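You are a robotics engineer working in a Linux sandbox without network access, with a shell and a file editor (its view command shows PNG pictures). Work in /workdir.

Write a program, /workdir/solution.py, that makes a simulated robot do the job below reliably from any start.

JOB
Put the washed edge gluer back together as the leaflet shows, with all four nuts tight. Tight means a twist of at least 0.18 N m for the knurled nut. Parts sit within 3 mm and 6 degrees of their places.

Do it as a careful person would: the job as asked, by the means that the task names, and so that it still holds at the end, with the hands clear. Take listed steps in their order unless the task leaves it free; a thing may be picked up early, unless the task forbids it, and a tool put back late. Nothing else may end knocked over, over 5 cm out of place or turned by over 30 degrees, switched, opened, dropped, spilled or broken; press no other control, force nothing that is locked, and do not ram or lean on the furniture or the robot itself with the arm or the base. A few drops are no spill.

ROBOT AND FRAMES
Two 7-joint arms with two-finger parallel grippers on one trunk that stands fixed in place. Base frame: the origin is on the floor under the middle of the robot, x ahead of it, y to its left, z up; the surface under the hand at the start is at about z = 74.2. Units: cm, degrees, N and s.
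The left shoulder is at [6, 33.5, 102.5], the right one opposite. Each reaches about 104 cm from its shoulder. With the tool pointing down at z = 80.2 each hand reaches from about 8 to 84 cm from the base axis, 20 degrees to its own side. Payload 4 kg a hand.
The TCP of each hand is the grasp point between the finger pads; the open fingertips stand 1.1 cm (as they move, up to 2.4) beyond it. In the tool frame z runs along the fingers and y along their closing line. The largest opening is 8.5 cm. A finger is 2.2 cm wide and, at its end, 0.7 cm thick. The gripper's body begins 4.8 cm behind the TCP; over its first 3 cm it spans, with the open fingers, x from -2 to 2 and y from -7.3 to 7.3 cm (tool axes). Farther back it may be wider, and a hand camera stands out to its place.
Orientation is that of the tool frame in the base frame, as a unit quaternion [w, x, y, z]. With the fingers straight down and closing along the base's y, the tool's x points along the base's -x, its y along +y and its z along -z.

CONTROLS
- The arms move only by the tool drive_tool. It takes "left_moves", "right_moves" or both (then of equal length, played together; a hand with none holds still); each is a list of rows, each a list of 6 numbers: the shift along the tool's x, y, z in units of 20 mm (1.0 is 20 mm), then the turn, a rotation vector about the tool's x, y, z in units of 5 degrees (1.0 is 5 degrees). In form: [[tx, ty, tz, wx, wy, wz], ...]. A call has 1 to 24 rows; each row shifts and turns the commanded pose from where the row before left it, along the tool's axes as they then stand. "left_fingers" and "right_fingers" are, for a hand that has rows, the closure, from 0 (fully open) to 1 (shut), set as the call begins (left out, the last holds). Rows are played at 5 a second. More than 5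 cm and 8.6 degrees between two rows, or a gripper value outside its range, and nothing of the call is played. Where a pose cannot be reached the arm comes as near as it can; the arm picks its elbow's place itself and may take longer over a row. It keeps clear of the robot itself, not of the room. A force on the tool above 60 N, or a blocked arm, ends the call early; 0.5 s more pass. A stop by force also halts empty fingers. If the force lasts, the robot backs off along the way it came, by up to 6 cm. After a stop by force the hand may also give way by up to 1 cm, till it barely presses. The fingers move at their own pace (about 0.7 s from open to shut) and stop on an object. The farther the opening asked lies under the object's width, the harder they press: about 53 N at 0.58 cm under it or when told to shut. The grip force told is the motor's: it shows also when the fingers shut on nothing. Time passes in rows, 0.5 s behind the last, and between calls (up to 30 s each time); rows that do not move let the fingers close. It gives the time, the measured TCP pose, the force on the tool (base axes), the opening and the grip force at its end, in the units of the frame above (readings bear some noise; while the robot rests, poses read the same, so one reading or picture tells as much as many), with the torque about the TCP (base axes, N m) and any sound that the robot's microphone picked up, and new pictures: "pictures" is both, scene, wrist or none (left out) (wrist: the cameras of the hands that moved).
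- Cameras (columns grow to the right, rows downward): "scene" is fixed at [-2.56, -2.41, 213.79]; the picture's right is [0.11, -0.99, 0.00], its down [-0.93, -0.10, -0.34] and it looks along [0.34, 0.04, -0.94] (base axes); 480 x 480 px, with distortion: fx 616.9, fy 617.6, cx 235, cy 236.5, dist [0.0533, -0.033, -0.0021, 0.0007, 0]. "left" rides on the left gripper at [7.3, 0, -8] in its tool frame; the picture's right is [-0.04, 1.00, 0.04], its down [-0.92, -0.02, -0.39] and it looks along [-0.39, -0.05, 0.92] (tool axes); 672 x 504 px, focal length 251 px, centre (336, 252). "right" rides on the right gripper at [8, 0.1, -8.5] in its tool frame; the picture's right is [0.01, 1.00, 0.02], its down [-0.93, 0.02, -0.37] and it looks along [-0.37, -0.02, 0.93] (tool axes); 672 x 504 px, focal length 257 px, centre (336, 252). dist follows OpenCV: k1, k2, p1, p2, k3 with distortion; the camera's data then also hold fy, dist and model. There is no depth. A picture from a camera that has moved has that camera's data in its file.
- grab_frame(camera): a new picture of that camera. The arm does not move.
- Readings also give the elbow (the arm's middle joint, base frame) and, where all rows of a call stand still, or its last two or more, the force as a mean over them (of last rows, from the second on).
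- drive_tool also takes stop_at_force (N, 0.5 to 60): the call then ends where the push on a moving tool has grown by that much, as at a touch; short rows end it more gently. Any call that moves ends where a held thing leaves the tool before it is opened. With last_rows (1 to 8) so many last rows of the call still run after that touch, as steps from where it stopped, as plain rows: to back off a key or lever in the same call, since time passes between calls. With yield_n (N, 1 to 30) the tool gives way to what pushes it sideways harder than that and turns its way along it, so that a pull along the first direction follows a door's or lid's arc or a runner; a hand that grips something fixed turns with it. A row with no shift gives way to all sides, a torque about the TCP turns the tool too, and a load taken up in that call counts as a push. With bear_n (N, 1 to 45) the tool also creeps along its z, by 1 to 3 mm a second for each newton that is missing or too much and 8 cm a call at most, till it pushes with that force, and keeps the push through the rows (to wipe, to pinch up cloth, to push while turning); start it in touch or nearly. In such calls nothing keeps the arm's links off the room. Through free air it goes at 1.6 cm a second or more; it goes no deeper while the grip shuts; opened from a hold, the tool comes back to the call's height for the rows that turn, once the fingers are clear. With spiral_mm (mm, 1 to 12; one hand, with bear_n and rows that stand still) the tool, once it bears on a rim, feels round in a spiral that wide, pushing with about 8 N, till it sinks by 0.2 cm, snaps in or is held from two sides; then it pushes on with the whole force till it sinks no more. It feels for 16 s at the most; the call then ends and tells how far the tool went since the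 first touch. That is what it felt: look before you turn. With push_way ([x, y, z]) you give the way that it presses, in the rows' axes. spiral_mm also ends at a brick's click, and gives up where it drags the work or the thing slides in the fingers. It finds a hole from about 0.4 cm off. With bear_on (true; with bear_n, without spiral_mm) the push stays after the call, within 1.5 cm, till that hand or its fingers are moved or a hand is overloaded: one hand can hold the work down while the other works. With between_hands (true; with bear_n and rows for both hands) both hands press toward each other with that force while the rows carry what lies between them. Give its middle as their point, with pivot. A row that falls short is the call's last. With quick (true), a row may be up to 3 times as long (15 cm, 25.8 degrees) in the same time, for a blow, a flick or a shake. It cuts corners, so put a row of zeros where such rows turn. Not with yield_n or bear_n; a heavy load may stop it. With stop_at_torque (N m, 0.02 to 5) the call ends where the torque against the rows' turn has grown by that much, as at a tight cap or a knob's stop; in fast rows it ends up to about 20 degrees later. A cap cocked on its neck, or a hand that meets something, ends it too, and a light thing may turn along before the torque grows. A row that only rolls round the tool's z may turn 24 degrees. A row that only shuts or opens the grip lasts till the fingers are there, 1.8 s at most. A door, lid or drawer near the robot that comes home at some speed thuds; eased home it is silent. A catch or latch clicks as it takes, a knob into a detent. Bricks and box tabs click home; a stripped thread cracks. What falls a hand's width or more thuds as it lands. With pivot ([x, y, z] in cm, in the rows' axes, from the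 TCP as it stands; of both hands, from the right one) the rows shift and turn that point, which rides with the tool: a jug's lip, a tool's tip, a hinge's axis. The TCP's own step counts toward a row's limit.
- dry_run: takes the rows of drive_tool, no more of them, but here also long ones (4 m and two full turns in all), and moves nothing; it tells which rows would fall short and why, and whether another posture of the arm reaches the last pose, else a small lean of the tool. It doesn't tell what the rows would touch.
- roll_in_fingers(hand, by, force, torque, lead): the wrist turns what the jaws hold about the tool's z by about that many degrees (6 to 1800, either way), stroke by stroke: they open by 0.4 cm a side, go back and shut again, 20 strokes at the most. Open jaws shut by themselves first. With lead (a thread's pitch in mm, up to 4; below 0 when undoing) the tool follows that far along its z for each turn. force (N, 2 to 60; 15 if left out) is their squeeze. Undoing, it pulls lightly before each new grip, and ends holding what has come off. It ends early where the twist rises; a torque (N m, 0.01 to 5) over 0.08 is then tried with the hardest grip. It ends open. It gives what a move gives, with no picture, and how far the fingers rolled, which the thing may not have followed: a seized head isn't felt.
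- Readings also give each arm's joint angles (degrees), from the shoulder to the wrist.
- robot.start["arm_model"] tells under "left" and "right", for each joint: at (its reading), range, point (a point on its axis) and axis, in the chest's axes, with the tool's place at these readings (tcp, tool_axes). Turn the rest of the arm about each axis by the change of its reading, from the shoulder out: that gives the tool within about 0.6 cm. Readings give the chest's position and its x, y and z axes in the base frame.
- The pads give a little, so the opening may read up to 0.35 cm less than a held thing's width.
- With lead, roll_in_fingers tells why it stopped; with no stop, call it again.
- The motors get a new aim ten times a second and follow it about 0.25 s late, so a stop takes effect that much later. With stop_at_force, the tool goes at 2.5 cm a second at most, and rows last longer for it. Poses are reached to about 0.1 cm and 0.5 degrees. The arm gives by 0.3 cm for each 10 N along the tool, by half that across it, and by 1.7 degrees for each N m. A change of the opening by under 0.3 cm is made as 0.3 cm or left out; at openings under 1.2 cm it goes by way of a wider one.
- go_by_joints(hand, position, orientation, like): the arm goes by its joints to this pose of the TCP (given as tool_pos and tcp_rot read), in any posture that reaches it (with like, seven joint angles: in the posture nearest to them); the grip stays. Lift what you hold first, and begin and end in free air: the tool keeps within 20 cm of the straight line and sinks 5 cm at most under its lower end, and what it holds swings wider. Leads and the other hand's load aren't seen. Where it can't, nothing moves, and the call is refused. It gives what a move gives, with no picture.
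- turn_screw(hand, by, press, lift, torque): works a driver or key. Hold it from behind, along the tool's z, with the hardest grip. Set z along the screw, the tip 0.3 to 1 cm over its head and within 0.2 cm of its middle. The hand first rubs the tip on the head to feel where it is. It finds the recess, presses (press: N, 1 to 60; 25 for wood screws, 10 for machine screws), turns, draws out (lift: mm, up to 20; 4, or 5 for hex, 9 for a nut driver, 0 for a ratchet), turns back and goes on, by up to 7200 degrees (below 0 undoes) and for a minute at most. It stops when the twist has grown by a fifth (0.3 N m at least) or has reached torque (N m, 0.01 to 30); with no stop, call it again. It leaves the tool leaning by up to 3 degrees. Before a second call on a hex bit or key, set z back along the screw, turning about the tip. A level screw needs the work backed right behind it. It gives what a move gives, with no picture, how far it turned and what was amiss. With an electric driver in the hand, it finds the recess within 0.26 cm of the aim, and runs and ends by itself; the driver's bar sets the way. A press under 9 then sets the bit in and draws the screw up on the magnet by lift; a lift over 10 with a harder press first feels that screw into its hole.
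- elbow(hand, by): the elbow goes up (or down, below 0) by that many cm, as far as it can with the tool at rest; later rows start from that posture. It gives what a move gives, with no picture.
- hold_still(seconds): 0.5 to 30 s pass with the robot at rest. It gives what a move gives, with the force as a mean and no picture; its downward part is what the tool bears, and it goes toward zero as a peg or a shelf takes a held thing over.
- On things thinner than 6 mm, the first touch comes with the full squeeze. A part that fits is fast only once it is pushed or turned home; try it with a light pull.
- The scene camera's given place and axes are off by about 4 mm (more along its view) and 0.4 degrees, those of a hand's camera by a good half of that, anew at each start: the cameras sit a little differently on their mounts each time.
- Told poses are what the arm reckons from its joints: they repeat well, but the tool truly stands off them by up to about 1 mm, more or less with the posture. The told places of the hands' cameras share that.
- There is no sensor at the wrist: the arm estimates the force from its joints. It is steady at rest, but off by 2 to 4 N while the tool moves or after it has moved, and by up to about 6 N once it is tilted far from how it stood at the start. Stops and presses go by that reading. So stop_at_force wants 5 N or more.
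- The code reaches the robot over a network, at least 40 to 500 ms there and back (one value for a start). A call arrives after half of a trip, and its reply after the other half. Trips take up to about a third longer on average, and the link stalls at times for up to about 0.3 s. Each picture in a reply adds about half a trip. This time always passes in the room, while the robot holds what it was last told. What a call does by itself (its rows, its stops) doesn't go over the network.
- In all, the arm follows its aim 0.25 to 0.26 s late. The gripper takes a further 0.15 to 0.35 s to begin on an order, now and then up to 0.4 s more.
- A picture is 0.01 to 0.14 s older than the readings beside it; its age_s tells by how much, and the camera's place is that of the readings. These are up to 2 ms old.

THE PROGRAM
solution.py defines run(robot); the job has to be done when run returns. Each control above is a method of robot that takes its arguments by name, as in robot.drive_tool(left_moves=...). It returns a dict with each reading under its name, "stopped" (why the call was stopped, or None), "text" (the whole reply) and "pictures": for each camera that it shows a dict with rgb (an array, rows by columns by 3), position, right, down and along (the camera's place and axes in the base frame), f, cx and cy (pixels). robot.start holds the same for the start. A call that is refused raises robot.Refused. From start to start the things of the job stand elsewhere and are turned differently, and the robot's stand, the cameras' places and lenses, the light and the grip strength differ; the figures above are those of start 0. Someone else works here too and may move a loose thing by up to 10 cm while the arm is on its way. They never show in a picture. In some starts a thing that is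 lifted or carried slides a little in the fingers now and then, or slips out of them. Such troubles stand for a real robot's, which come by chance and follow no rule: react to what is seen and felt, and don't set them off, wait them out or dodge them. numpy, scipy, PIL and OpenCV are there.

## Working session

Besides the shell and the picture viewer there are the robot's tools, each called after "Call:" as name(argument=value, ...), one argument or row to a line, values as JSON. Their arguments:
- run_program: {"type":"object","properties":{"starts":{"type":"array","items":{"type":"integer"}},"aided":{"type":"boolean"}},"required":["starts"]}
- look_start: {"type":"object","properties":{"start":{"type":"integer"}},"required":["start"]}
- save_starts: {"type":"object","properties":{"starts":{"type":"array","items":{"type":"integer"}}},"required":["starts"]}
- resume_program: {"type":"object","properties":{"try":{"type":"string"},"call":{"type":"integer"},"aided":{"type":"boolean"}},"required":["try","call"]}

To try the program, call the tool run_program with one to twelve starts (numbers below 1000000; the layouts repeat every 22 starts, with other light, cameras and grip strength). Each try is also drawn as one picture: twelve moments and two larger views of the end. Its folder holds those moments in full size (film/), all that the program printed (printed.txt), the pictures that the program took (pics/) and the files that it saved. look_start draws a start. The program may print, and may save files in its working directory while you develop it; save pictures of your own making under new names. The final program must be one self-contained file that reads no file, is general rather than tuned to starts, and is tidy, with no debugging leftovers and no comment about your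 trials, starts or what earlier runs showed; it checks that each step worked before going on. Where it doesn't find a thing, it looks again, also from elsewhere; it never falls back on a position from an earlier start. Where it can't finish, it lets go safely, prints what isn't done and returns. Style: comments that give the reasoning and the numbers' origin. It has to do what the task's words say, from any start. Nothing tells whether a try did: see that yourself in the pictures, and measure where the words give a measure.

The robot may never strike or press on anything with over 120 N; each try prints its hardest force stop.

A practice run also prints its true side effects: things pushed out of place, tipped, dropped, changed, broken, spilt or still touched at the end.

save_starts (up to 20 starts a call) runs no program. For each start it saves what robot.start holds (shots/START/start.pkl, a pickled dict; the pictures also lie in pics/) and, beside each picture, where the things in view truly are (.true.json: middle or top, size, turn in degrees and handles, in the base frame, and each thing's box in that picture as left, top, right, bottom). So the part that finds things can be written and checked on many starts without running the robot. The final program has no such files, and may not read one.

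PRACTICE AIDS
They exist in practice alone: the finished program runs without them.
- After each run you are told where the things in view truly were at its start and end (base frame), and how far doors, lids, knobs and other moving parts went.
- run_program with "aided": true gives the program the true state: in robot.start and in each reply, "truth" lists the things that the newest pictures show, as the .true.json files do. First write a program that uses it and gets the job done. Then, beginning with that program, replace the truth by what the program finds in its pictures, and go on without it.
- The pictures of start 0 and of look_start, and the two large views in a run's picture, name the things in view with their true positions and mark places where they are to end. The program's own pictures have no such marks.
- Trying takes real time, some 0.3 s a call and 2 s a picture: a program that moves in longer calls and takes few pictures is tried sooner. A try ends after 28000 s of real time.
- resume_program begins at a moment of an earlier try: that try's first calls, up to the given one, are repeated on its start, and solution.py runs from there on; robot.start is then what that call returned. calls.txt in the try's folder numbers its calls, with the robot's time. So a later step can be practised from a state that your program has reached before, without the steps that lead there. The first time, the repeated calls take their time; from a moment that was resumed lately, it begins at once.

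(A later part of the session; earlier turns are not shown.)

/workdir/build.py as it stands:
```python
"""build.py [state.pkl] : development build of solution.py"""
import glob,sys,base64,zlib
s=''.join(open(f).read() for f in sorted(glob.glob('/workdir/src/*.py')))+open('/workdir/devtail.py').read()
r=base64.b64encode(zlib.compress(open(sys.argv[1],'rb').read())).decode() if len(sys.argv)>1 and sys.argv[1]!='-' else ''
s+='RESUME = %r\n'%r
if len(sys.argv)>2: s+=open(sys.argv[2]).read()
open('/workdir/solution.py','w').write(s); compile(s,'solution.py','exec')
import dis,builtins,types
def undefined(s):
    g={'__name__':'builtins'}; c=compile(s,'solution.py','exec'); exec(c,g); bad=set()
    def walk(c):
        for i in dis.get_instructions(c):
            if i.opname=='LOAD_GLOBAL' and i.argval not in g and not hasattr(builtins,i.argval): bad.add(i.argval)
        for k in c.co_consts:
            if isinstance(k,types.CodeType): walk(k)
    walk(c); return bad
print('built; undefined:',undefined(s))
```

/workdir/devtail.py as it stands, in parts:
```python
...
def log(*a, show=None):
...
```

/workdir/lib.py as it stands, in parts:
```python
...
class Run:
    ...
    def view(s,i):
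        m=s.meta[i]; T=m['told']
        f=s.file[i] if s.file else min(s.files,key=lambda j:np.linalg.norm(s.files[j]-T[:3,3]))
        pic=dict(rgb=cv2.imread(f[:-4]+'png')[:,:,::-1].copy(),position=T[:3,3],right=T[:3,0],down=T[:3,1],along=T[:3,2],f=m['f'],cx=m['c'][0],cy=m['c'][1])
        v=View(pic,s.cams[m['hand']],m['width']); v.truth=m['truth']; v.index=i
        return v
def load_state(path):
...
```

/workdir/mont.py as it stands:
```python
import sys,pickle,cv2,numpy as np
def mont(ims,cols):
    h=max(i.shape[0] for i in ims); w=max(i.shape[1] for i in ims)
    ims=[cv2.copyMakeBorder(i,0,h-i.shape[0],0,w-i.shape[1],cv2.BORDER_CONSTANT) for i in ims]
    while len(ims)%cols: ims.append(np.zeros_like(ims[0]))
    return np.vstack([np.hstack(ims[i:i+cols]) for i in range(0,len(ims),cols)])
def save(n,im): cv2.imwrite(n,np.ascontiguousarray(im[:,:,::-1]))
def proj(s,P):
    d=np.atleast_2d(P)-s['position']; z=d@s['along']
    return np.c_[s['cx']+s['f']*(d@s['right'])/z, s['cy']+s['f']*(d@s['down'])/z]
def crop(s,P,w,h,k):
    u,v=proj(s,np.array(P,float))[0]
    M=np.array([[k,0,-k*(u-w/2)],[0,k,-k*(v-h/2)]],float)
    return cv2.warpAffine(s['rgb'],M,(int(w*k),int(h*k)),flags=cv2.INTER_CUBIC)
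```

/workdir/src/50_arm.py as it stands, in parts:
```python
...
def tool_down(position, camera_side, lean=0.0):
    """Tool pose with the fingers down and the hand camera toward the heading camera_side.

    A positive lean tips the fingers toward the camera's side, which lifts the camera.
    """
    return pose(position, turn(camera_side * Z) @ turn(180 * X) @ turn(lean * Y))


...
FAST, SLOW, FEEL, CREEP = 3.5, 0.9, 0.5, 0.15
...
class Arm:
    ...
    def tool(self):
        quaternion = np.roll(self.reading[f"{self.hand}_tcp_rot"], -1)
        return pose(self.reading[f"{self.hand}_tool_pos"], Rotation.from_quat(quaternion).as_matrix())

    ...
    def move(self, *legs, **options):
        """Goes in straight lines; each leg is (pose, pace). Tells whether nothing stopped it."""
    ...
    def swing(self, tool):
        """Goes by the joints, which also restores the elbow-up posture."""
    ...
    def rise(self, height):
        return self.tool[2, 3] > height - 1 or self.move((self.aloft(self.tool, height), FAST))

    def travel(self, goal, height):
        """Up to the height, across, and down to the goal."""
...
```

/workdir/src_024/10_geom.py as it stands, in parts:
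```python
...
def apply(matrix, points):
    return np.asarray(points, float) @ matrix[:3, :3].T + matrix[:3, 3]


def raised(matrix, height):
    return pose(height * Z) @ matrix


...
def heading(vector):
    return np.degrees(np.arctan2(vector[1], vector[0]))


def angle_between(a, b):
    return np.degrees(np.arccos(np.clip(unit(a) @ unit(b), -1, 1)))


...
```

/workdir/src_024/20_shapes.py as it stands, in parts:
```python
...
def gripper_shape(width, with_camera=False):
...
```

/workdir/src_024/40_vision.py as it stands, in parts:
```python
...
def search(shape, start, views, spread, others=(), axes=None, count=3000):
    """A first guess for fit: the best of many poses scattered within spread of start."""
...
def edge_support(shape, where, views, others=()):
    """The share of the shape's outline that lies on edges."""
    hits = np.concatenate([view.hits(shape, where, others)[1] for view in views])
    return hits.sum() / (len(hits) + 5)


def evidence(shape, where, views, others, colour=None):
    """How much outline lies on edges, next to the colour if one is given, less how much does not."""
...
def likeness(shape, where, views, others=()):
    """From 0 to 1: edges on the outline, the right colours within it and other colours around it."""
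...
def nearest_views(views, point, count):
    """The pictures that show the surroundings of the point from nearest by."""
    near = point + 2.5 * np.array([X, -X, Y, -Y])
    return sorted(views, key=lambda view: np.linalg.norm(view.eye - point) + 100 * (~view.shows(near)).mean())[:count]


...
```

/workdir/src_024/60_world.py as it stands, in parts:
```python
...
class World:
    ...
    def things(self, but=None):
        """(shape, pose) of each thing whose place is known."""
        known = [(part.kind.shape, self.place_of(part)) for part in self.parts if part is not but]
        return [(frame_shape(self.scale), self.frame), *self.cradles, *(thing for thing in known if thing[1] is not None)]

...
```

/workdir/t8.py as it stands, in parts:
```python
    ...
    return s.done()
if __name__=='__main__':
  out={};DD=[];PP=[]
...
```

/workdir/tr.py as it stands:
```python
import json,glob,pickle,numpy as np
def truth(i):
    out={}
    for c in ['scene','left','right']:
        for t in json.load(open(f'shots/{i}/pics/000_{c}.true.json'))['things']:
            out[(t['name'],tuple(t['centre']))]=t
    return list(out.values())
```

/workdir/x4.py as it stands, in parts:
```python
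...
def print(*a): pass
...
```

View /workdir/runs/025_start2/film.png

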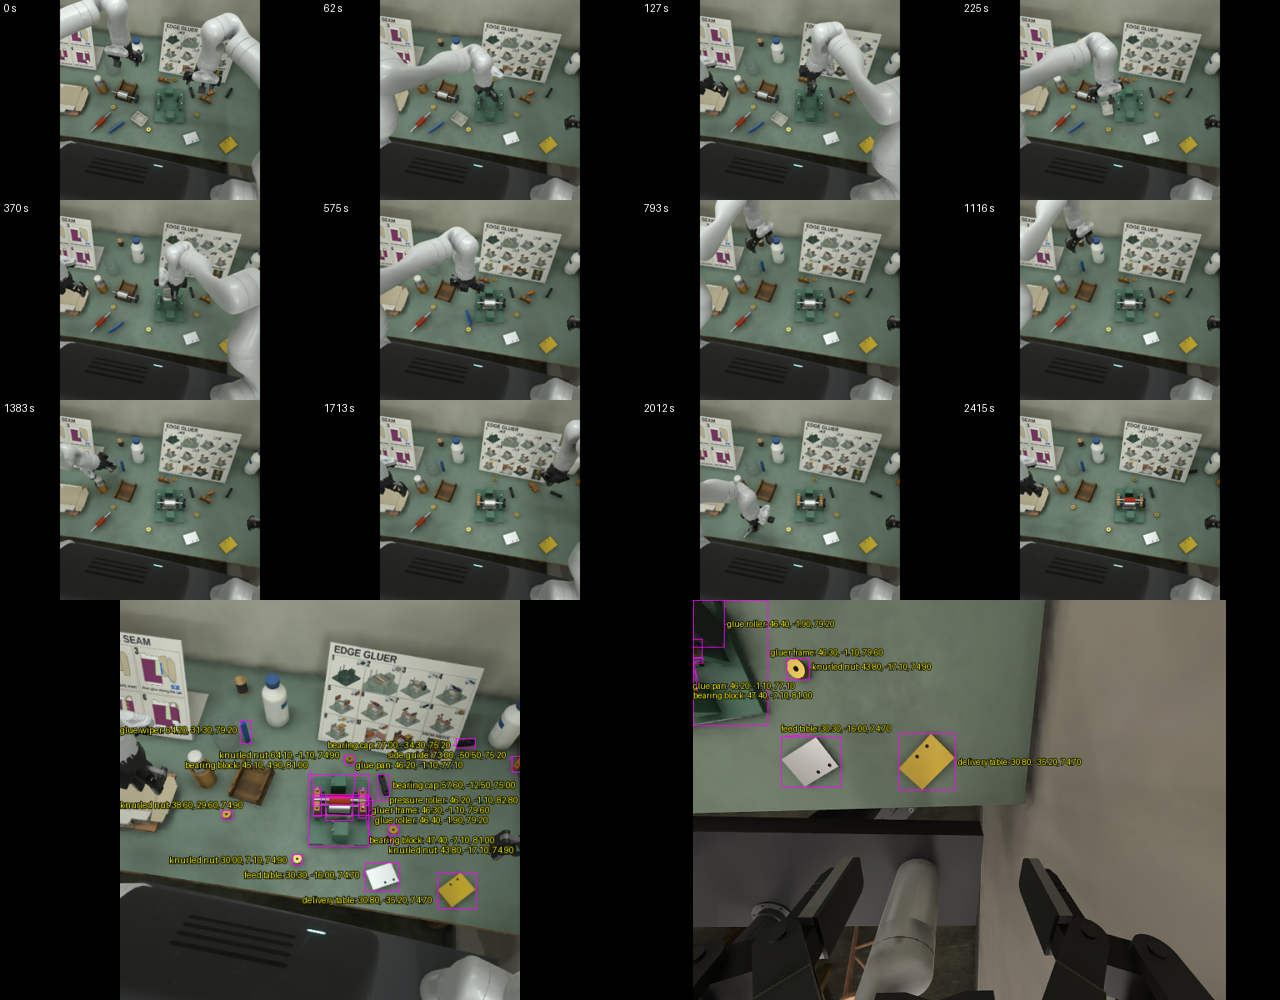

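```bash
cd /workdir && f(){ grep -n -B$3 -m1 "^c$2 .*!" runs/025_start$1/log.txt | cut -c1-170; echo; }; f 0 567 5; f 0 904 3; f 11 118 4; f 11 661 4; f 11 726 3; f 13 1566 3; f 2 738 3; f 20 349 2; f 20 587 2; f 20 1058 3; f 7 788 3; sed -n '560,567p;898,904p' runs/025_start0/calls.txt | tr '\n' ';'; echo; sed -n '728,738p' runs/025_start2/calls.txt | tr '\n' ';'; echo;  sed -n '105,118p' runs/025_start11/calls.txt | tr '\n' ';';echo;  sed -n '340,349p;580,587p' runs/025_start20/calls.txt | tr '\n' ';'
```

```text
219-c546 1662s --- checkpoint, real 1544 s
220-c552 1671s found bearing block 0.96 <[52.14 -20.09 75.05] yaw -32.2 tilt 90.0> vs truth [0.04 0.01 0.05] yaw 122 tilt 90
221-c564 1716s  way_round [574 574 574 574]
222-c564 1716s inspect bearing block 0.96 <[52.13 -20.10 74.97] yaw -48.0 tilt 89.0> vs truth [0.03 0.00 -0.03] yaw 122 tilt 90 #57
223-c564 1716s plan bearing block 103.46 right <[-1.28 0.00 0.58] yaw 180.0 tilt 144.0> [DETOUR <[49.00 -14.00 76.45] yaw 83.4 tilt 0.0>]
224:c567 1737s    ! go_by_joints stopped (right hand): the arm was blocked (forearm on something outside); the commanded pose is now the measur

379-c900 2857s  width 5.40 5.39 51.80
380-c901 2857s  held kept [-0.00 -0.01 0.05] 0.03 [0.89 0.84 0.75] like 0.91 w 0.01 vs truth [-0.00 0.08 0.02] yaw 167 tilt 0 #111
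381-c902 2862s  lifted [0.50 0.20 -2.60]
382:c904 2867s    ! go_by_joints stopped (right hand): the arm was blocked; the commanded pose is now the measured one

32-c71 202s inspect glue pan 0.52 <[14.17 18.68 78.60] yaw -81.5 tilt 100.8> vs truth [1.87 -0.92 3.10] #3
33-c97 242s find_frame [0 0.14 0.19 0.65 0.79]
34-c113 293s cradle [0.38 0.52 0.55 0.89] <[52.43 25.32 75.66] yaw 131.5 tilt 179.9>
35-c113 293s tumbled [0.25 0.26 0.30 0.34 0.35 0.35] <[46.97 -52.88 76.82] yaw -162.1 tilt 114.9> vs truth [34.67 -72.48 1.32]
36:c118 336s    ! go_by_joints stopped (right hand): the arm was blocked (forearm on something outside); the commanded pose is now the measur

242-c655 1765s take bearing cap right moved [0.04 0.02] like 0.89 vs truth [0.01 -0.03 0.03] yaw -83 tilt 180 #68
243-c657 1770s  down [0.10 -0.04 0.07]
244-c658 1772s  width 6.92 6.90 48.40
245-c659 1776s  lifted [4.40 2.90 1.30]
246:c661 1789s    ! go_by_joints stopped (right hand): the arm was blocked; the commanded pose is now the measured one

263-c724 1980s TROUBLE stopped (right hand): the arm was blocked; the commanded pose is now the measured one
264-c724 1980s --- checkpoint, real 1927 s
265-c724 1980s plan bearing cap 103.48 right <[-1.36 0.00 1.33] yaw 0.0 tilt 126.0> [DETOUR <[37.00 -14.00 75.03] yaw 153.8 tilt 0.0>]
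266:c726 1985s    ! go_by_joints stopped (right hand): the arm was blocked (forearm on something outside); the commanded pose is now the measur

521-c1562 5068s  way_round [-76 -77 -64 -64 -62 -52 -72 -73]
522-c1562 5068s inspect knurled nut 0.62 <[50.22 -36.40 73.83] yaw 142.2 tilt 74.3> vs truth [-4.88 -16.90 0.13] #121
523-c1562 5068s plan knurled nut 298.49 right <[0.00 -1.54 1.90] yaw 90.0 tilt 126.0> [DETOUR <[43.00 -11.00 74.16] yaw 24.8 tilt 0.0>]
524:c1566 5107s    ! drive_tool stopped in row 2 (right hand): the arm was blocked; the commanded pose is now the measured one

294-c729 2158s TROUBLE drop bearing cap
295-c730 2160s --- checkpoint, real 1842 s
296-c736 2168s tumbled [0.61 0.61 0.62 0.62 0.64 0.66] <[52.67 -52.85 74.05] yaw -85.6 tilt 51.6> vs truth [-9.03 -15.05 -0.95]
297:c738 2187s    ! go_by_joints stopped (right hand): the arm was blocked (hand on something outside); the commanded pose is now the measured 

90-c344 1025s cradle [0.50 0.50 0.53 0.82] <[63.20 34.26 75.26] yaw 33.4 tilt 0.4>
91-c344 1025s tumbled [0.19 0.20 0.20 0.20 0.21 0.24] <[47.62 -48.02 75.73] yaw 166.4 tilt 58.7> vs truth [84.73 -74.93 74.50] yaw -173 tilt 6
92:c349 1065s    ! go_by_joints stopped (right hand): the arm was blocked (forearm on something outside); the commanded pose is now the measur

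129-c584 1786s cradle [0.45 0.50 0.53 0.83] <[63.22 34.30 75.22] yaw 33.3 tilt 0.4>
130-c584 1786s tumbled [0.14 0.15 0.15 0.16 0.19 0.19] <[31.01 -48.71 75.55] yaw 14.0 tilt 67.5> vs truth [68.92 -75.61 74.30] yaw -173 tilt 6
131:c587 1824s    ! go_by_joints stopped (right hand): the arm was blocked (hand on something outside); the commanded pose is now the measured 

230-c1033 3215s  lifted [1.10 -0.50 0.70]
231-c1041 3246s --- checkpoint, real 3044 s
232-c1047 3258s found glue wiper 0.97 <[55.05 -37.90 74.41] yaw -104.9 tilt 0.0> vs truth [-0.02 0.07 0.01] yaw -105 tilt 0
233:c1058 3297s    ! drive_tool stopped in row 3 (right hand): the force on the tool passed its limit at 73 N (the readings are from after the

298-c784 2210s  way_round [458 458 374 374 178 181 177 181]
299-c784 2210s inspect bearing cap 0.93 <[65.90 -19.82 73.79] yaw 77.3 tilt 179.4> vs truth [-0.00 0.08 -0.21] yaw 77 tilt 176 #82
300-c784 2210s plan bearing cap 98.27 right <[-1.28 0.00 -1.51] yaw 180.0 tilt 36.0> [DETOUR <[46.00 -2.00 74.34] yaw 106.0 tilt 90.0>]
301:c788 2221s    ! drive_tool stopped in row 3 (right hand): the arm was blocked; the commanded pose is now the measured one

560 1698.1 s grab_frame;561 1700.8 s drive_tool;562 1714.1 s go_by_joints;563 1716.5 s drive_tool;564 1716.7 s grab_frame;565 1721.8 s drive_tool;566 1723.7 s drive_tool;567 1737.0 s go_by_joints;898 2851.2 s drive_tool;899 2854.4 s drive_tool;900 2856.8 s drive_tool;901 2857.0 s grab_frame;902 2861.5 s drive_tool;903 2864.1 s drive_tool;904 2867.1 s go_by_joints;
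728 2158.2 s drive_tool;729 2159.5 s drive_tool;730 2162.4 s go_by_joints;731 2162.7 s grab_frame;732 2165.4 s go_by_joints;733 2165.6 s grab_frame;734 2168.1 s go_by_joints;735 2168.3 s grab_frame;736 2185.7 s drive_tool;737 2187.4 s go_by_joints;738 2189.9 s go_by_joints;
105 267.1 s drive_tool;106 272.5 s go_by_joints;107 278.2 s go_by_joints;108 280.1 s drive_tool;109 280.3 s grab_frame;110 286.4 s go_by_joints;111 286.6 s grab_frame;112 292.6 s go_by_joints;113 292.7 s grab_frame;114 325.3 s drive_tool;115 326.6 s drive_tool;116 333.8 s go_by_joints;117 334.0 s grab_frame;118 336.4 s go_by_joints;
340 1012.6 s grab_frame;341 1018.7 s go_by_joints;342 1018.8 s grab_frame;343 1024.9 s go_by_joints;344 1025.0 s grab_frame;345 1054.5 s drive_tool;346 1055.5 s drive_tool;347 1062.5 s go_by_joints;348 1062.7 s grab_frame;349 1065.1 s go_by_joints;580 1773.5 s grab_frame;581 1779.6 s go_by_joints;582 1779.8 s grab_frame;583 1785.8 s go_by_joints;584 1786.0 s grab_frame;585 1816.3 s drive_tool;586 1817.4 s drive_tool;587 1823.7 s go_by_joints;
```

```bash
cd /workdir && cat > t16.py <<'E'
from lib import *
ims=[]
for i in range(22):
    fs=sorted(glob.glob(f'runs/0[12]*_start{i}/state_4[0-9].pkl'))
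    if not fs: print(i,'none'); continue
    w,_=load_state(fs[-1]) if 'readings' in pickle.load(open(fs[-1],'rb')) else (None,0)
    if w is None: print(i,'old'); continue
    h=w.relief.heights; b=w.relief.bare
    print(i,fs[-1][5:8],'right',[int(np.argmax(b[x-16]))-62 for x in (28,36,44,52,60,68,76)],'left',[62-int(np.argmax(b[x-16,::-1])) for x in (28,44,60,76)],'back',[90-int(np.argmax(b[::-1,y+62])) for y in (-40,-20,0,20,40)],'front',[16+int(np.argmax(b[:,y+62])) for y in (-40,0,40)])
    im=cv2.applyColorMap((h*11).clip(0,255).astype(np.uint8)[::-1,::-1],cv2.COLORMAP_VIRIDIS); im=cv2.resize(im,None,fx=2,fy=2,interpolation=0); cv2.putText(im,str(i),(110,140),0,.5,(255,255,255)); ims.append(np.pad(im,((2,2),(2,2),(0,0))))
while len(ims)%4: ims.append(ims[0]*0)
cv2.imwrite('v/rel.png',np.vstack([np.hstack(ims[k:k+4]) for k in range(0,len(ims),4)]))
E
python t16.py; grep -B8 -m1 '^c904' runs/025_start0/log.txt | grep plan
```

```text
0 025 right [-48, -48, -48, -48, -48, -48, -47] left [62, 49, 62, 47] back [90, 90, 90, 90, 90] front [23, 22, 22]
1 014 right [-51, -52, -52, -52, -53, -53, -42] left [51, 45, 62, 42] back [87, 88, 73, 90, 90] front [24, 26, 28]
2 025 right [-52, -52, -51, -51, -50, -50, -50] left [57, 47, 50, 47] back [90, 85, 90, 90, 90] front [24, 21, 19]
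3 025 right [-62, -51, -51, -51, -51, -52, -52] left [62, 62, 46, 62] back [86, 79, 79, 79, 81] front [33, 34, 36]
4 023 right [46, -54, -54, -53, -53, -53, -53] left [62, 44, 62, 44] back [88, 75, 77, 83, 90] front [30, 29, 29]
5 025 right [61, -45, -47, -47, -46, -46, -45] left [62, 49, 62, 52] back [90, 82, 78, 90, 90] front [36, 33, 30]
6 015 right [-54, -55, -56, -57, -57, -58, -59] left [-11, 62, 41, 62] back [90, 87, 88, 88, 75] front [25, 30, 34]
7 025 right [-62, -21, -46, -45, -45, -45, -45] left [62, 62, 52, 53] back [90, 81, 80, 81, 90] front [37, 36, 35]
8 025 right [-62, -12, -53, -52, -61, -50, -49] left [62, 46, 62, 46] back [90, 83, 90, 90, 90] front [39, 35, 31]
9 015 right [54, -51, -50, -50, -50, -49, -49] left [62, 47, 62, 46] back [90, 81, 90, 90, 90] front [32, 30, 29]
10 014 right [-53, -53, -54, -53, -55, -55, -56] left [-10, 45, 43, 41] back [89, 76, 86, 90, 89] front [27, 29, 32]
11 025 right [-49, -50, -50, -50, -50, -50, -51] left [62, 47, 62, 46] back [86, 90, 90, 90, 90] front [21, 22, 23]
12 015 right [52, -46, -50, -49, -49, -48, -47] left [62, 48, 62, 51] back [90, 84, 90, 87, 90] front [36, 33, 29]
13 025 right [-62, -62, -52, -52, -52, -52, -53] left [62, 62, 44, 62] back [90, 89, 86, 90, 90] front [38, 39, 41]
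14 023 right [-62, -52, -52, -53, -54, -54, -55] left [62, 62, 43, 62] back [90, 76, 86, 90, 90] front [31, 34, 37]
15 021 right [28, -46, -48, -47, -47, -46, -45] left [62, 49, 62, 53] back [90, 90, 90, 87, 90] front [36, 31, 27]
16 025 right [-56, -56, -56, -56, -56, -49, -56] left [52, 40, 62, 40] back [90, 72, 74, 90, 80] front [28, 28, 28]
17 023 right [-53, -54, -55, -56, -45, -58, -45] left [12, 62, 42, 62] back [90, 90, 87, 80, 73] front [22, 27, 32]
18 023 right [-62, -50, -50, -51, -51, -51, -51] left [62, 62, 45, 62] back [90, 79, 83, 90, 90] front [35, 37, 38]
19 023 right [-62, -29, -44, -43, -42, -42, -41] left [62, 54, 62, 45] back [90, 82, 77, 88, 90] front [37, 34, 31]
20 025 right [41, -45, -36, -44, -44, -44, -44] left [62, 52, 62, 51] back [90, 90, 86, 76, 88] front [31, 30, 29]
21 023 right [7, -48, -48, -47, -47, -46, -45] left [62, 49, 62, 50] back [90, 90, 75, 80, 90] front [32, 29, 26]
c892 2829s plan feed table 4.77 right <[0.00 -0.77 1.80] yaw -90.0 tilt 180.0> 
```

View /workdir/v/rel.png

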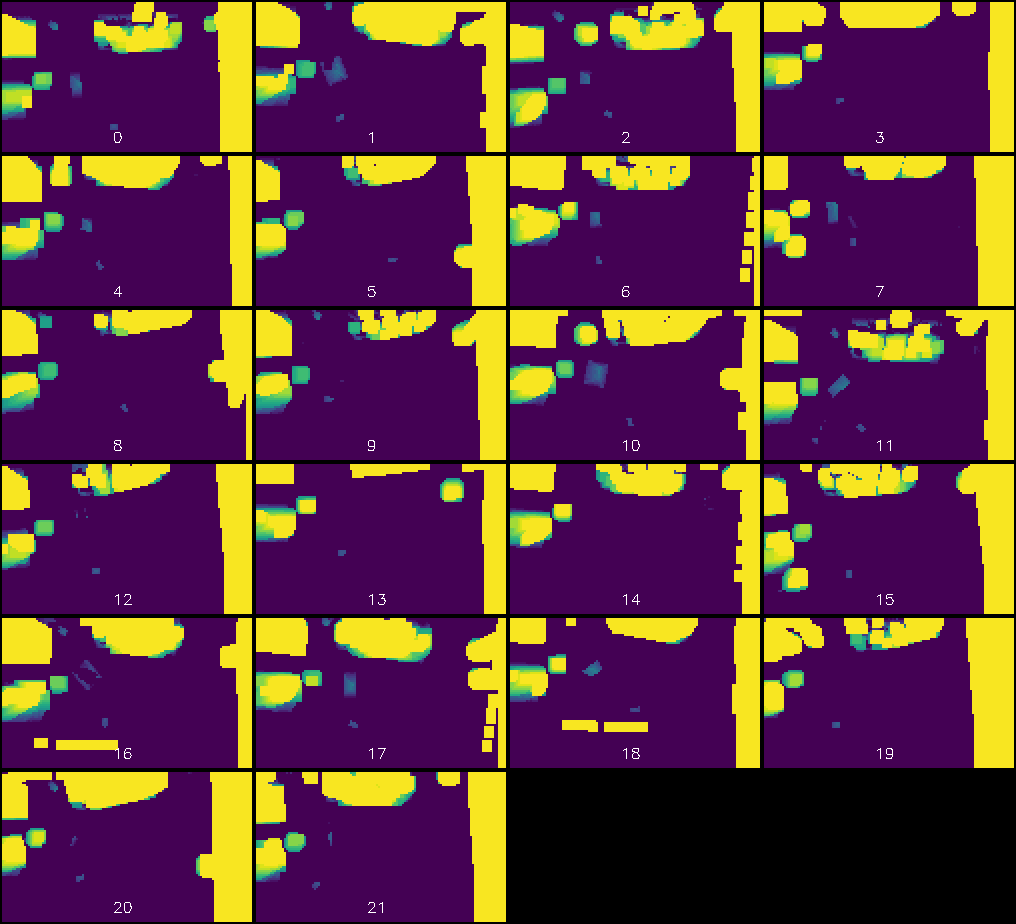

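```bash
cd /workdir; cat > t17.py <<'E'
from lib import *
for s,c in ((0,567),(0,904),(0,906),(11,118),(11,661),(11,726),(13,1574),(2,738),(20,349),(20,587),(7,788),(7,789),(7,814)):
    fs=[f for f in glob.glob(f'runs/025_start{s}/state_*.pkl') if 0<=int(f.split('_')[-1][:-4])-c<1]
    if not fs: print(s,c,'-'); continue
    w,arms=load_state(fs[0]); a=arms[1]; T=a.tool; P=apply(T,gripper_shape(round(a.width,1),True).points)
    b=w.relief.bare
    print(s,c,'tcp',T[:3,3].round(0),'cam %.0f lean %.0f'%(heading(T[:3,0]),angle_between(T[:3,2],-Z)),'wrist',apply(T,a.joints.wrist).round(0),'elbow',np.round(a.reading['right_elbow']),'miny %.1f'%P[:,1].min(),'edge',int(np.argmax(b[52-16]))-62,np.round(a.reading['right_joint angles']).astype(int))
S={}
for i in range(22):
    for f in glob.glob(f'shots/{i}/**/*.true.json',recursive=True):
        d=json.load(open(f)); d=d if isinstance(d,list) else d.get('things',d)
        for t in d: S.setdefault(t['name'],{})[i]=t
for n,d in S.items():
    t=list(d.values())[0]
    if len(d)<22 or n in('glue bottle',) or not any(k in n for k in ('glue ','roller','bearing','table','nut','guide')): print(n,len(d),t.get('size'),t.get('centre'))
E
python t17.py
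```

```text
0 567 tcp [ 56. -24. 101.] cam 119 lean 53 wrist [ 70. -45. 119.] elbow [ 40. -40. 127.] miny -55.1 edge -48 [-11  55  -1  49 -38 114 128]
0 904 -
0 906 -
11 118 tcp [ 52. -45. 101.] cam 14 lean 4 wrist [ 50. -46. 132.] elbow [ 21. -39. 141.] miny -54.3 edge -50 [-19  23  -3  85  -3  71  32]
11 661 -
11 726 tcp [ 41. -32. 100.] cam -99 lean 29 wrist [ 42. -47. 127.] elbow [ 17. -38. 143.] miny -57.0 edge -50 [-22  16   0 105 -27  74 -64]
13 1574 tcp [ 49. -39.  99.] cam -101 lean 21 wrist [ 46. -49. 128.] elbow [ 19. -39. 142.] miny -58.4 edge -52 [-23  20  -1  96 -22  66 -70]
2 738 tcp [ 58. -46. 101.] cam 1 lean 4 wrist [ 57. -47. 132.] elbow [ 27. -40. 139.] miny -55.1 edge -51 [-16  31   0  71  -4  76  17]
20 349 tcp [ 52. -39. 100.] cam 17 lean 4 wrist [ 51. -41. 131.] elbow [ 22. -37. 141.] miny -48.7 edge -44 [-12  22  -2  87  -3  69  27]
20 587 tcp [ 42. -39. 101.] cam -4 lean 4 wrist [ 41. -41. 132.] elbow [ 13. -35. 144.] miny -48.7 edge -44 [-13  10   0 103  -4  66  10]
7 788 -
7 789 tcp [ 65. -25.  99.] cam -101 lean 36 wrist [ 61. -42. 124.] elbow [ 32. -38. 135.] miny -52.7 edge -45 [-10  38   0  73 -38  72 -78]
7 814 -
gluer frame 22 [16.4, 20.2, 10.5] [44.3, 2.7, 79.5]
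```

```bash
cd /workdir && g(){ awk -v a=$2 -v b=$3 '{c=substr($1,2)+0} c>=a&&c<=b' runs/025_start$1/log.txt | grep -vE "checkpoint|found|cradle|find_frame| frame " | cut -c1-165; echo; }; g 13 207 250; g 13 485 530;  g 13 733 765;  g 13 1044 1075; g 2 235 265; g 11 285 300; g 20 1803 1855;  g 5 320 350
```

```text
c207 609s    ! drive_tool None heard: thud
c207 609s INJECT glue roller 0.55 [-9.57 4.54 26.00]
c208 611s TROUBLE drop glue roller
c223 652s tumbled [0.49 0.53 0.60 0.60 0.61 0.63] <[51.82 -0.25 77.16] yaw -106.6 tilt 137.5> vs truth [-22.36 -7.74 1.44] yaw -67 tilt 83
c236 698s  way_round [-351 -735 -742 -337 -371 -368 -729 -728]
c236 698s tumbled [0.53 0.53 0.54 0.57 0.58 0.60] <[51.11 -0.64 76.95] yaw -105.0 tilt 83.3> vs truth [-23.04 -8.08 1.15] yaw -67 tilt 83
c236 698s  way_round [-194 -558 -583 -193 -199 -197 -589 -578]
c236 698s inspect glue roller 0.62 <[51.03 -0.63 77.16] yaw -102.8 tilt 82.6> vs truth [-23.09 -8.05 1.32] yaw -67 tilt 83 #19
c236 698s plan glue roller 62.28 left <[-1.21 0.00 1.92] yaw 0.0 tilt 168.0> 
c242 732s take glue roller left moved [0.17 4.72] like 0.52 vs truth [-23.19 -8.16 1.32] yaw -67 tilt 83 #20
c242 732s TROUBLE the glue roller is no longer where it was

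c494 1570s tumbled [0.50 0.54 0.57 0.57 0.61 0.69] <[51.82 -0.75 77.26] yaw -104.5 tilt 70.1> vs truth [-22.33 -8.20 1.46] yaw -67 tilt 83
c507 1617s  way_round [-286 -575 -574 -291 -290 -295 -558 -559]
c507 1617s tumbled [0.50 0.51 0.55 0.56 0.58 0.59] <[50.92 -1.04 76.85] yaw 79.8 tilt 46.4> vs truth [-22.97 -7.30 1.18] yaw -67 tilt 83
c507 1617s  way_round [-320 -676 -647 -339 -331 -341 -697 -674]
c507 1617s inspect glue roller 0.58 <[50.91 -1.00 76.95] yaw 79.8 tilt 132.9> vs truth [-22.98 -7.28 1.27] yaw -67 tilt 83 #30

c733 2371s    ! drive_tool None heard: thud
c733 2371s INJECT glue wiper 0.14 [18.02 18.33 26.02]
c734 2374s TROUBLE drop glue wiper
c753 2430s  way_round [66 427 206 326 -179 125 70 100]
c753 2430s inspect glue wiper 0.89 <[61.64 -18.07 73.93] yaw 178.5 tilt 111.7> vs truth [0.04 0.03 -0.03] yaw 178 tilt 113 #46
c753 2430s plan glue wiper 375.23 right <[0.85 2.33 0.00] yaw -36.0 tilt 90.0> [DETOUR <[82.00 -11.00 78.23] yaw 45.2 tilt 90.0>]
c758 2454s take glue wiper right moved [0.08 0.03] like 0.98 vs truth [0.12 0.06 -0.03] yaw 178 tilt 113 #47
c758 2454s  way_round [74 55]
c760 2458s  down [-0.13 0.09 0.23]
c760 2458s TROUBLE the fingers did not get round the glue wiper

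c1044 3329s take pressure roller left moved [0.71 2.31] like 0.00 vs truth [-6.30 0.98 -0.04] yaw 55 tilt 79 #77
c1044 3329s TROUBLE the pressure roller is no longer where it was
c1063 3379s  way_round [402 401 402 401 409 403 409 401]
c1063 3379s tumbled [0.83 0.83 0.83 0.83 0.83 0.84] <[81.50 6.94 74.35] yaw 54.8 tilt 130.4> vs truth [-0.00 0.04 -0.15] yaw 55 tilt 79
c1063 3379s  way_round [401 403 401 403 387 395 390 395]
c1063 3379s inspect pressure roller 0.83 <[81.50 6.95 74.35] yaw -125.3 tilt 49.6> vs truth [0.00 0.05 -0.15] yaw 55 tilt 79 #78
c1063 3379s plan pressure roller 63.92 left <[-0.00 -0.42 2.79] yaw 90.0 tilt 168.0> 
c1068 3429s take pressure roller left moved [0.00 1.41] like 0.73 vs truth [0.00 0.05 -0.15] yaw 55 tilt 79 #79
c1070 3434s  down [-0.20 0.30 0.78]
c1070 3434s TROUBLE the fingers did not get round the pressure roller

c260 715s  way_round [118 75 176 104 -178 -211 -162 -178]
c260 715s tumbled [0.73 0.73 0.73 0.73 0.73 0.77] <[64.12 31.07 79.13] yaw -12.5 tilt 90.0> vs truth [0.08 0.01 -0.07] yaw -124 tilt 90
c260 715s  way_round [71 103 104 175 -226 -199 -237 -137]
c260 715s inspect glue wiper 0.77 <[64.09 31.06 79.16] yaw -96.5 tilt 90.0> vs truth [0.03 0.01 -0.04] yaw -124 tilt 90 #25
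c260 715s plan glue wiper 161.15 left <[-1.74 0.00 2.12] yaw 0.0 tilt 126.0> [DETOUR <[64.00 22.00 75.56] yaw 65.3 tilt 0.0>]
c265 742s take glue wiper left moved [0.29 1.03] like 0.53 vs truth [-0.24 0.11 0.02] yaw -124 tilt 90 #26
c265 742s TROUBLE the glue wiper is no longer where it was

c289 788s  way_round [201 499 555 488 -91 -164 -41 -198]
c289 788s inspect glue wiper 0.91 <[29.86 14.59 74.38] yaw -125.2 tilt 89.4> vs truth [-0.04 -0.01 0.08] yaw -125 tilt 90 #23
c289 788s plan glue wiper 108.95 left <[-0.85 -2.30 0.00] yaw 144.0 tilt 90.0> [DETOUR <[40.00 37.00 79.27] yaw 31.5 tilt 90.0>]
c294 804s take glue wiper left moved [0.05 0.03] like 0.92 vs truth [-0.01 -0.05 0.11] yaw -125 tilt 90 #24
c294 804s  way_round [86 88]
c294 804s TROUBLE the glue wiper lies the other way round

c1803 5450s    ! drive_tool None heard: thud
c1803 5450s INJECT feed table 0.06 [13.66 -12.12 26.00]
c1804 5453s TROUBLE drop feed table
c1824 5513s  way_round [418 368 365 508]
c1824 5513s inspect feed table 0.97 <[39.72 -6.24 73.86] yaw 35.9 tilt 179.9> vs truth [0.02 -0.04 -0.14] yaw 36 tilt 180 #112
c1824 5513s plan feed table 97.62 right <[0.00 0.63 -2.10] yaw 90.0 tilt 36.0> [DETOUR <[43.00 -11.00 77.61] yaw -143.5 tilt 90.0>]
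c1829 5529s take feed table right moved [0.08 0.01] like 0.95 vs truth [-0.04 0.00 -0.14] yaw 36 tilt 180 #113
c1829 5529s  way_round [49 22]
c1831 5534s  down [-0.01 0.01 -0.01]
c1832 5536s  width 5.25 5.22 39.50
c1833 5540s  lifted [2.40 1.40 -3.00]

c320 944s  width 6.56 6.54 61.80
c321 944s  held kept [-0.01 -0.01 0.05] 0.62 [0.94 0.89 0.79] like 0.95 w 0.02 vs truth [-0.04 0.04 -0.05] #27
c322 949s  lifted [-2.90 1.20 -0.70]
c323 951s    ! drive_tool stopped in row 5 (right hand): the held thing left the tool; the commanded pose is now the measured one heard: thud
c323 951s TROUBLE stopped in row 5 (right hand): the held thing left the tool; the commanded pose is now the measured one
c331 966s tumbled [0.53 0.54 0.57 0.59 0.62 0.63] <[59.19 -12.16 74.58] yaw 82.4 tilt 80.9> vs truth [-11.51 -0.36 -1.42]
c343 1015s  way_round [-229 -229 -229 -229]
c343 1015s tumbled [0.51 0.51 0.51 0.52 0.53 0.57] <[59.47 -12.19 75.40] yaw -174.5 tilt 88.3> vs truth [-11.23 -0.49 -0.60]
c343 1015s  way_round [-363 -363 -363 -363]
c343 1015s inspect bearing block 0.50 <[59.62 -12.13 75.25] yaw -173.6 tilt 90.9> vs truth [-11.08 -0.43 -0.75] #28
```

```bash
cd /workdir && awk '{c=substr($1,2)+0} c>=892&&c<=925' runs/025_start0/log.txt | cut -c1-150; sed -n '903,916p' runs/025_start0/calls.txt | tr '\n' ';'; cat > x5.py <<'E'
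def run(robot):
    print=builtins.print
    a=Arm(robot,'right'); H=100.2
    def show(t): print(t,a.tool[:3,3].round(1),np.round(a.reading['right_elbow']),np.round(a.reading['right_joint angles']),round(a.reading['time_s'],1),(a.reading['stopped'] or '')[:80])
    T=tool_down((45,-36.5,84),77)
    a.travel(T,H); show('look')
    a.move((raised(T,-5),SLOW)); a.move((T,FEEL),stop_at_force=15); show('lift'); a.rise(H); show('rise')
    a.swing(tool_down((37.5,3,H),176)); show('swing')
    a.swing(tool_down((45,-30,H),-90)); show('cam to wall')
    a.move((tool_down((45,-46,H),-90),CREEP),stop_at_force=6); show('touch cam')
    a.move((tool_down((45,-30,H),-90),SLOW)); a.swing(tool_down((45,-36,H),0))
    a.move((tool_down((45,-48,H),0),CREEP),stop_at_force=6); show('touch side')
    a.move((tool_down((45,-34,H),0),SLOW)); a.swing(tool_down((45,-36,H),90))
    a.move((tool_down((45,-48,H),90),CREEP),stop_at_force=6); show('touch back')
    a.move((tool_down((45,-34,H),90),SLOW))
E
python build.py - x5.py
```

```text
c892 2829s  way_round [434 378 388 537]
c892 2829s inspect feed table 0.96 <[45.31 -36.86 74.58] yaw 166.7 tilt 0.3> vs truth [0.01 0.04 -0.02] yaw 167 tilt 0 #109
c892 2829s plan feed table 4.77 right <[0.00 -0.77 1.80] yaw -90.0 tilt 180.0> 
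c897 2849s take feed table right moved [0.04 0.05] like 0.96 vs truth [0.01 0.08 0.07] yaw 167 tilt 0 #110
c897 2849s  way_round [111 73]
c899 2854s  down [-0.02 -0.01 -0.00]
c900 2857s  width 5.40 5.39 51.80
c901 2857s  held kept [-0.00 -0.01 0.05] 0.03 [0.89 0.84 0.75] like 0.91 w 0.01 vs truth [-0.00 0.08 0.02] yaw 167 tilt 0 #111
c902 2862s  lifted [0.50 0.20 -2.60]
c904 2867s    ! go_by_joints stopped (right hand): the arm was blocked; the commanded pose is now the measured one
c904 2867s TROUBLE stopped (right hand): the arm was blocked; the commanded pose is now the measured one
c906 2870s    ! drive_tool stopped in row 1 (right hand): the arm was blocked; the commanded pose is now the measured one
c906 2870s TROUBLE stopped in row 1 (right hand): the arm was blocked; the commanded pose is now the measured one
c913 2898s --- checkpoint, real 2655 s
c919 2907s found feed table 0.94 <[51.86 -13.91 74.67] yaw 50.6 tilt 0.0> vs truth [-0.04 -0.01 0.07] yaw 51 tilt 0
903 2864.1 s drive_tool;904 2867.1 s go_by_joints;905 2868.4 s drive_tool;906 2869.6 s drive_tool;907 2870.9 s drive_tool;908 2881.0 s go_by_joints;909 2884.2 s drive_tool;910 2890.3 s drive_tool;911 2892.3 s drive_tool;912 2895.1 s drive_tool;913 2897.6 s drive_tool;914 2900.2 s go_by_joints;915 2900.5 s grab_frame;916 2904.2 s go_by_joints;built; undefined: set()
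```

Call:
run_program(
  starts=[0],
  aided=true,
)

```text
start 0: the program ran to its end; ended at 98 s after 24 calls; force stops 0; side effects: none; picture: runs/026_start0/film.png
truly, at the start (base frame, cm): gluer frame middle [44.3, 2.7, 79.5], turned -94.0 degrees; glue pan middle [28.1, 6.7, 75.7], turned 82.0 degrees; glue roller middle [63.3, 32.2, 76.5], turned 91.0 degrees; pressure roller middle [36.9, 40.6, 75.6], turned 22.0 degrees; bearing block middle [53.2, -20.8, 76.0], turned -126.0 degrees; bearing cap middle [61.5, -4.8, 74.9], turned -31.0 degrees; bearing block middle [50.7, -15.7, 76.0], turned 92.0 degrees; bearing cap middle [60.0, -16.2, 74.9], turned -178.0 degrees; glue wiper middle [50.3, 14.0, 75.0], turned 165.0 degrees; feed table middle [45.8, -34.7, 74.6], turned -178.0 degrees; delivery table middle [33.1, -21.8, 74.6], turned 120.0 degrees; side guide middle [38.0, -11.8, 75.1], turned 94.0 degrees; knurled nut middle [54.8, -27.1, 74.8], turned 93.0 degrees; knurled nut middle [25.8, -9.5, 74.8], turned 59.0 degrees; knurled nut middle [28.6, 34.0, 74.8], turned -7.0 degrees; knurled nut middle [44.8, -22.7, 74.8], turned -150.0 degrees
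truly, at the end (base frame, cm): gluer frame middle [44.3, 2.7, 79.5], turned -94.0 degrees; glue pan middle [28.1, 6.7, 75.7], turned 82.0 degrees; glue roller middle [63.3, 32.2, 76.5], turned 91.0 degrees; pressure roller middle [36.9, 40.6, 75.6], turned 22.0 degrees; bearing block middle [53.2, -20.8, 76.0], turned -126.0 degrees; bearing cap middle [61.5, -4.8, 74.9], turned -31.0 degrees; bearing block middle [50.7, -15.7, 76.0], turned 92.0 degrees; bearing cap middle [60.0, -16.2, 74.9], turned -178.0 degrees; glue wiper middle [50.3, 14.0, 75.0], turned 165.0 degrees; feed table middle [45.8, -34.7, 74.6], turned -178.0 degrees; delivery table middle [33.1, -21.8, 74.6], turned 120.0 degrees; side guide middle [38.0, -11.8, 75.1], turned 94.0 degrees; knurled nut middle [54.8, -27.1, 74.8], turned 93.0 degrees; knurled nut middle [25.8, -9.5, 74.8], turned 59.0 degrees; knurled nut middle [28.6, 34.0, 74.8], turned -7.0 degrees; knurled nut middle [44.8, -22.7, 74.8], turned -150.0 degrees
look [ 45.1 -36.5  84. ] [ 26. -35. 140.] [ -6.  28.  -0. 114.   0.  38.  82.] 7.0 
lift [ 45.1 -36.5  84.1] [ 26. -36. 140.] [ -6.  28.  -1. 114.   1.  38.  81.] 12.0 
rise [ 45.  -36.4 100.2] [ 16. -35. 143.] [-7. 14. -2. 99.  1. 67. 82.] 13.9 
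swing [ 37.5   3.  100.2] [ 18. -20. 140.] [ 49.  25.   1.  82.  -0.  73. 128.] 21.0 
cam to wall [ 45.  -30.  100.2] [ 16. -33. 143.] [  5.  14.   1.  99.  -0.  67. -94.] 33.1 
touch cam [ 45.  -40.4 100.2] [ 16. -35. 143.] [ -6.  14.   6.  98.  -1.  67. -78.] 50.1 stopped in row 24 (right hand): the force on the tool changed by as much as was 
touch side [ 45.  -42.6 100.2] [ 17. -36. 143.] [-12.  15.   2.  97.  -0.  68.  15.] 70.2 stopped in row 24 (right hand): the force on the tool changed by as much as was 
touch back [ 45.1 -44.5 100.3] [ 17. -36. 143.] [-14.  16.   3.  96.  -1.  68. 110.] 95.2 stopped in row 23 (right hand): the arm was blocked (forearm on something outsid
```

```bash
cd /workdir; cat > t18.py <<'E'
from lib import *
from multiprocessing import Pool
def one(d):
    out=[]
    try: R=Run(d.split('/')[-1])
    except Exception: return out
    idx=sorted(R.meta); states=sorted(int(f.split('_')[-1][:-4]) for f in glob.glob(d+'/state_*.pkl'))
    for n,tag,T,vi in R.shots:
        if tag!='inspect': continue
        l=next(l for l in R.log if l.endswith('#%d'%n)); c=int(l.split()[0][1:]); name=re.search(r'inspect (\D+) ',l).group(1); k=R.kinds[name]
        m=re.search(r'truth \[(\S+) (\S+) (\S+)\]',l); ok=bool(m) and np.linalg.norm([float(x) for x in m.groups()])<.8
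        w,_=load_state(d+'/state_%d.pkl'%max(s for s in states if s<c)); o=w.things()
        V=[R.view(i) for i in idx if i<=c][-6:] if 0 else [R.view(i) for i in [i for i in idx if i<=c][-6:]]; V=nearest_views(V,T[:3,3],5)
        out.append((ok,name,likeness(k.shape,T,V,o),edge_support(k.shape,T,V,o),evidence(k.shape,T,V,o,None if k.rolls else k.shape.paints[0][0]),d[-7:],n))
    return out
if __name__=='__main__':
    A=sum(Pool(4).map(one,sorted(glob.glob('runs/025*'))),[])
    for name in sorted({a[1] for a in A}):
        for ok in (True,False):
            B=np.array([a[2:5] for a in A if a[1]==name and a[0]==ok])
            if len(B): print(name,ok,len(B),(B.min(0) if ok else B.max(0)).round(2))
E
nproc; timeout 550 python t18.py
```

```text
2
bearing block True 28 [   0.      0.03 -921.  ]
bearing block False 12 [   0.14    0.1  -263.  ]
bearing cap True 20 [   0.      0.02 -721.5 ]
delivery table True 18 [   0.      0.03 -989.5 ]
feed table True 6 [   0.      0.03 -967.5 ]
feed table False 14 [   0.13    0.1  -207.5 ]
glue pan True 14 [    0.05     0.09 -1212.  ]
glue pan False 4 [  0.53   0.4  -40.  ]
glue roller True 7 [    0.       0.07 -1394.5 ]
glue roller False 33 [   0.18    0.16 -448.5 ]
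glue wiper True 39 [    0.       0.02 -1129.5 ]
glue wiper False 10 [0.05 0.16 0.  ]
knurled nut True 5 [   0.      0.05 -360.  ]
knurled nut False 26 [  0.19   0.28 -26.5 ]
pressure roller True 19 [    0.       0.02 -1033.  ]
side guide True 4 [   0.      0.04 -595.5 ]
side guide False 20 [  0.19   0.16 -43.5 ]
```

```bash
cd /workdir && ls runs/025_start5/pics | wc -l; grep -c grab_frame runs/025_start5/calls.txt; cat > t18.py <<'E'
import glob,re,numpy as np
A=[]
for f in glob.glob('runs/02[345]*/log.txt'):
    L=open(f).read().splitlines()
    for i,l in enumerate(L):
        if ' inspect ' in l:
            name=re.search(r'inspect (\D+) (\S+)',l); m=re.search(r'truth \[(\S+) (\S+) (\S+)\]',l); ok=bool(m) and np.linalg.norm([float(x) for x in m.groups()])<.8
            ev=max(map(int,re.search(r'way_round \[(.*)\]',L[i-1]).group(1).split()))
            A.append((ok,name.group(1),float(name.group(2)),ev))
for name in sorted({a[1] for a in A}):
    T=sorted((a[3],a[2]) for a in A if a[1]==name and a[0]); F=sorted(((a[3],a[2]) for a in A if a[1]==name and not a[0]),reverse=True)
    print(name,'true',len(T),T[:3],'false',len(F),F[:3])
E
python t18.py
```

```text
1142
568
bearing block true 33 [(374, 0.9), (377, 0.96), (392, 0.88)] false 12 [(423, 0.86), (322, 0.83), (-122, 0.45)]
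bearing cap true 22 [(133, 0.71), (329, 0.87), (334, 0.88)] false 0 []
delivery table true 19 [(421, 0.86), (429, 0.86), (459, 0.88)] false 0 []
feed table true 7 [(428, 0.94), (444, 0.96), (488, 0.96)] false 14 [(81, 0.55), (-35, 0.67), (-59, 0.45)]
glue pan true 17 [(-4, 0.7), (135, 0.81), (184, 0.92)] false 4 [(45, 0.81), (-38, 0.52), (-46, 0.74)]
glue roller true 8 [(329, 0.74), (374, 0.73), (393, 0.78)] false 36 [(-71, 0.56), (-140, 0.62), (-153, 0.62)]
glue wiper true 61 [(149, 0.77), (164, 0.77), (165, 0.78)] false 10 [(-2, 0.58), (-191, 0.36), (-234, 0.34)]
knurled nut true 16 [(209, 0.96), (210, 0.94), (212, 0.96)] false 29 [(312, 0.92), (264, 0.91), (241, 0.94)]
pressure roller true 20 [(265, 0.75), (334, 0.85), (348, 0.79)] false 0 []
side guide true 4 [(259, 0.94), (265, 0.93), (308, 0.96)] false 20 [(-4, 0.47), (-146, 0.34), (-155, 0.41)]
```

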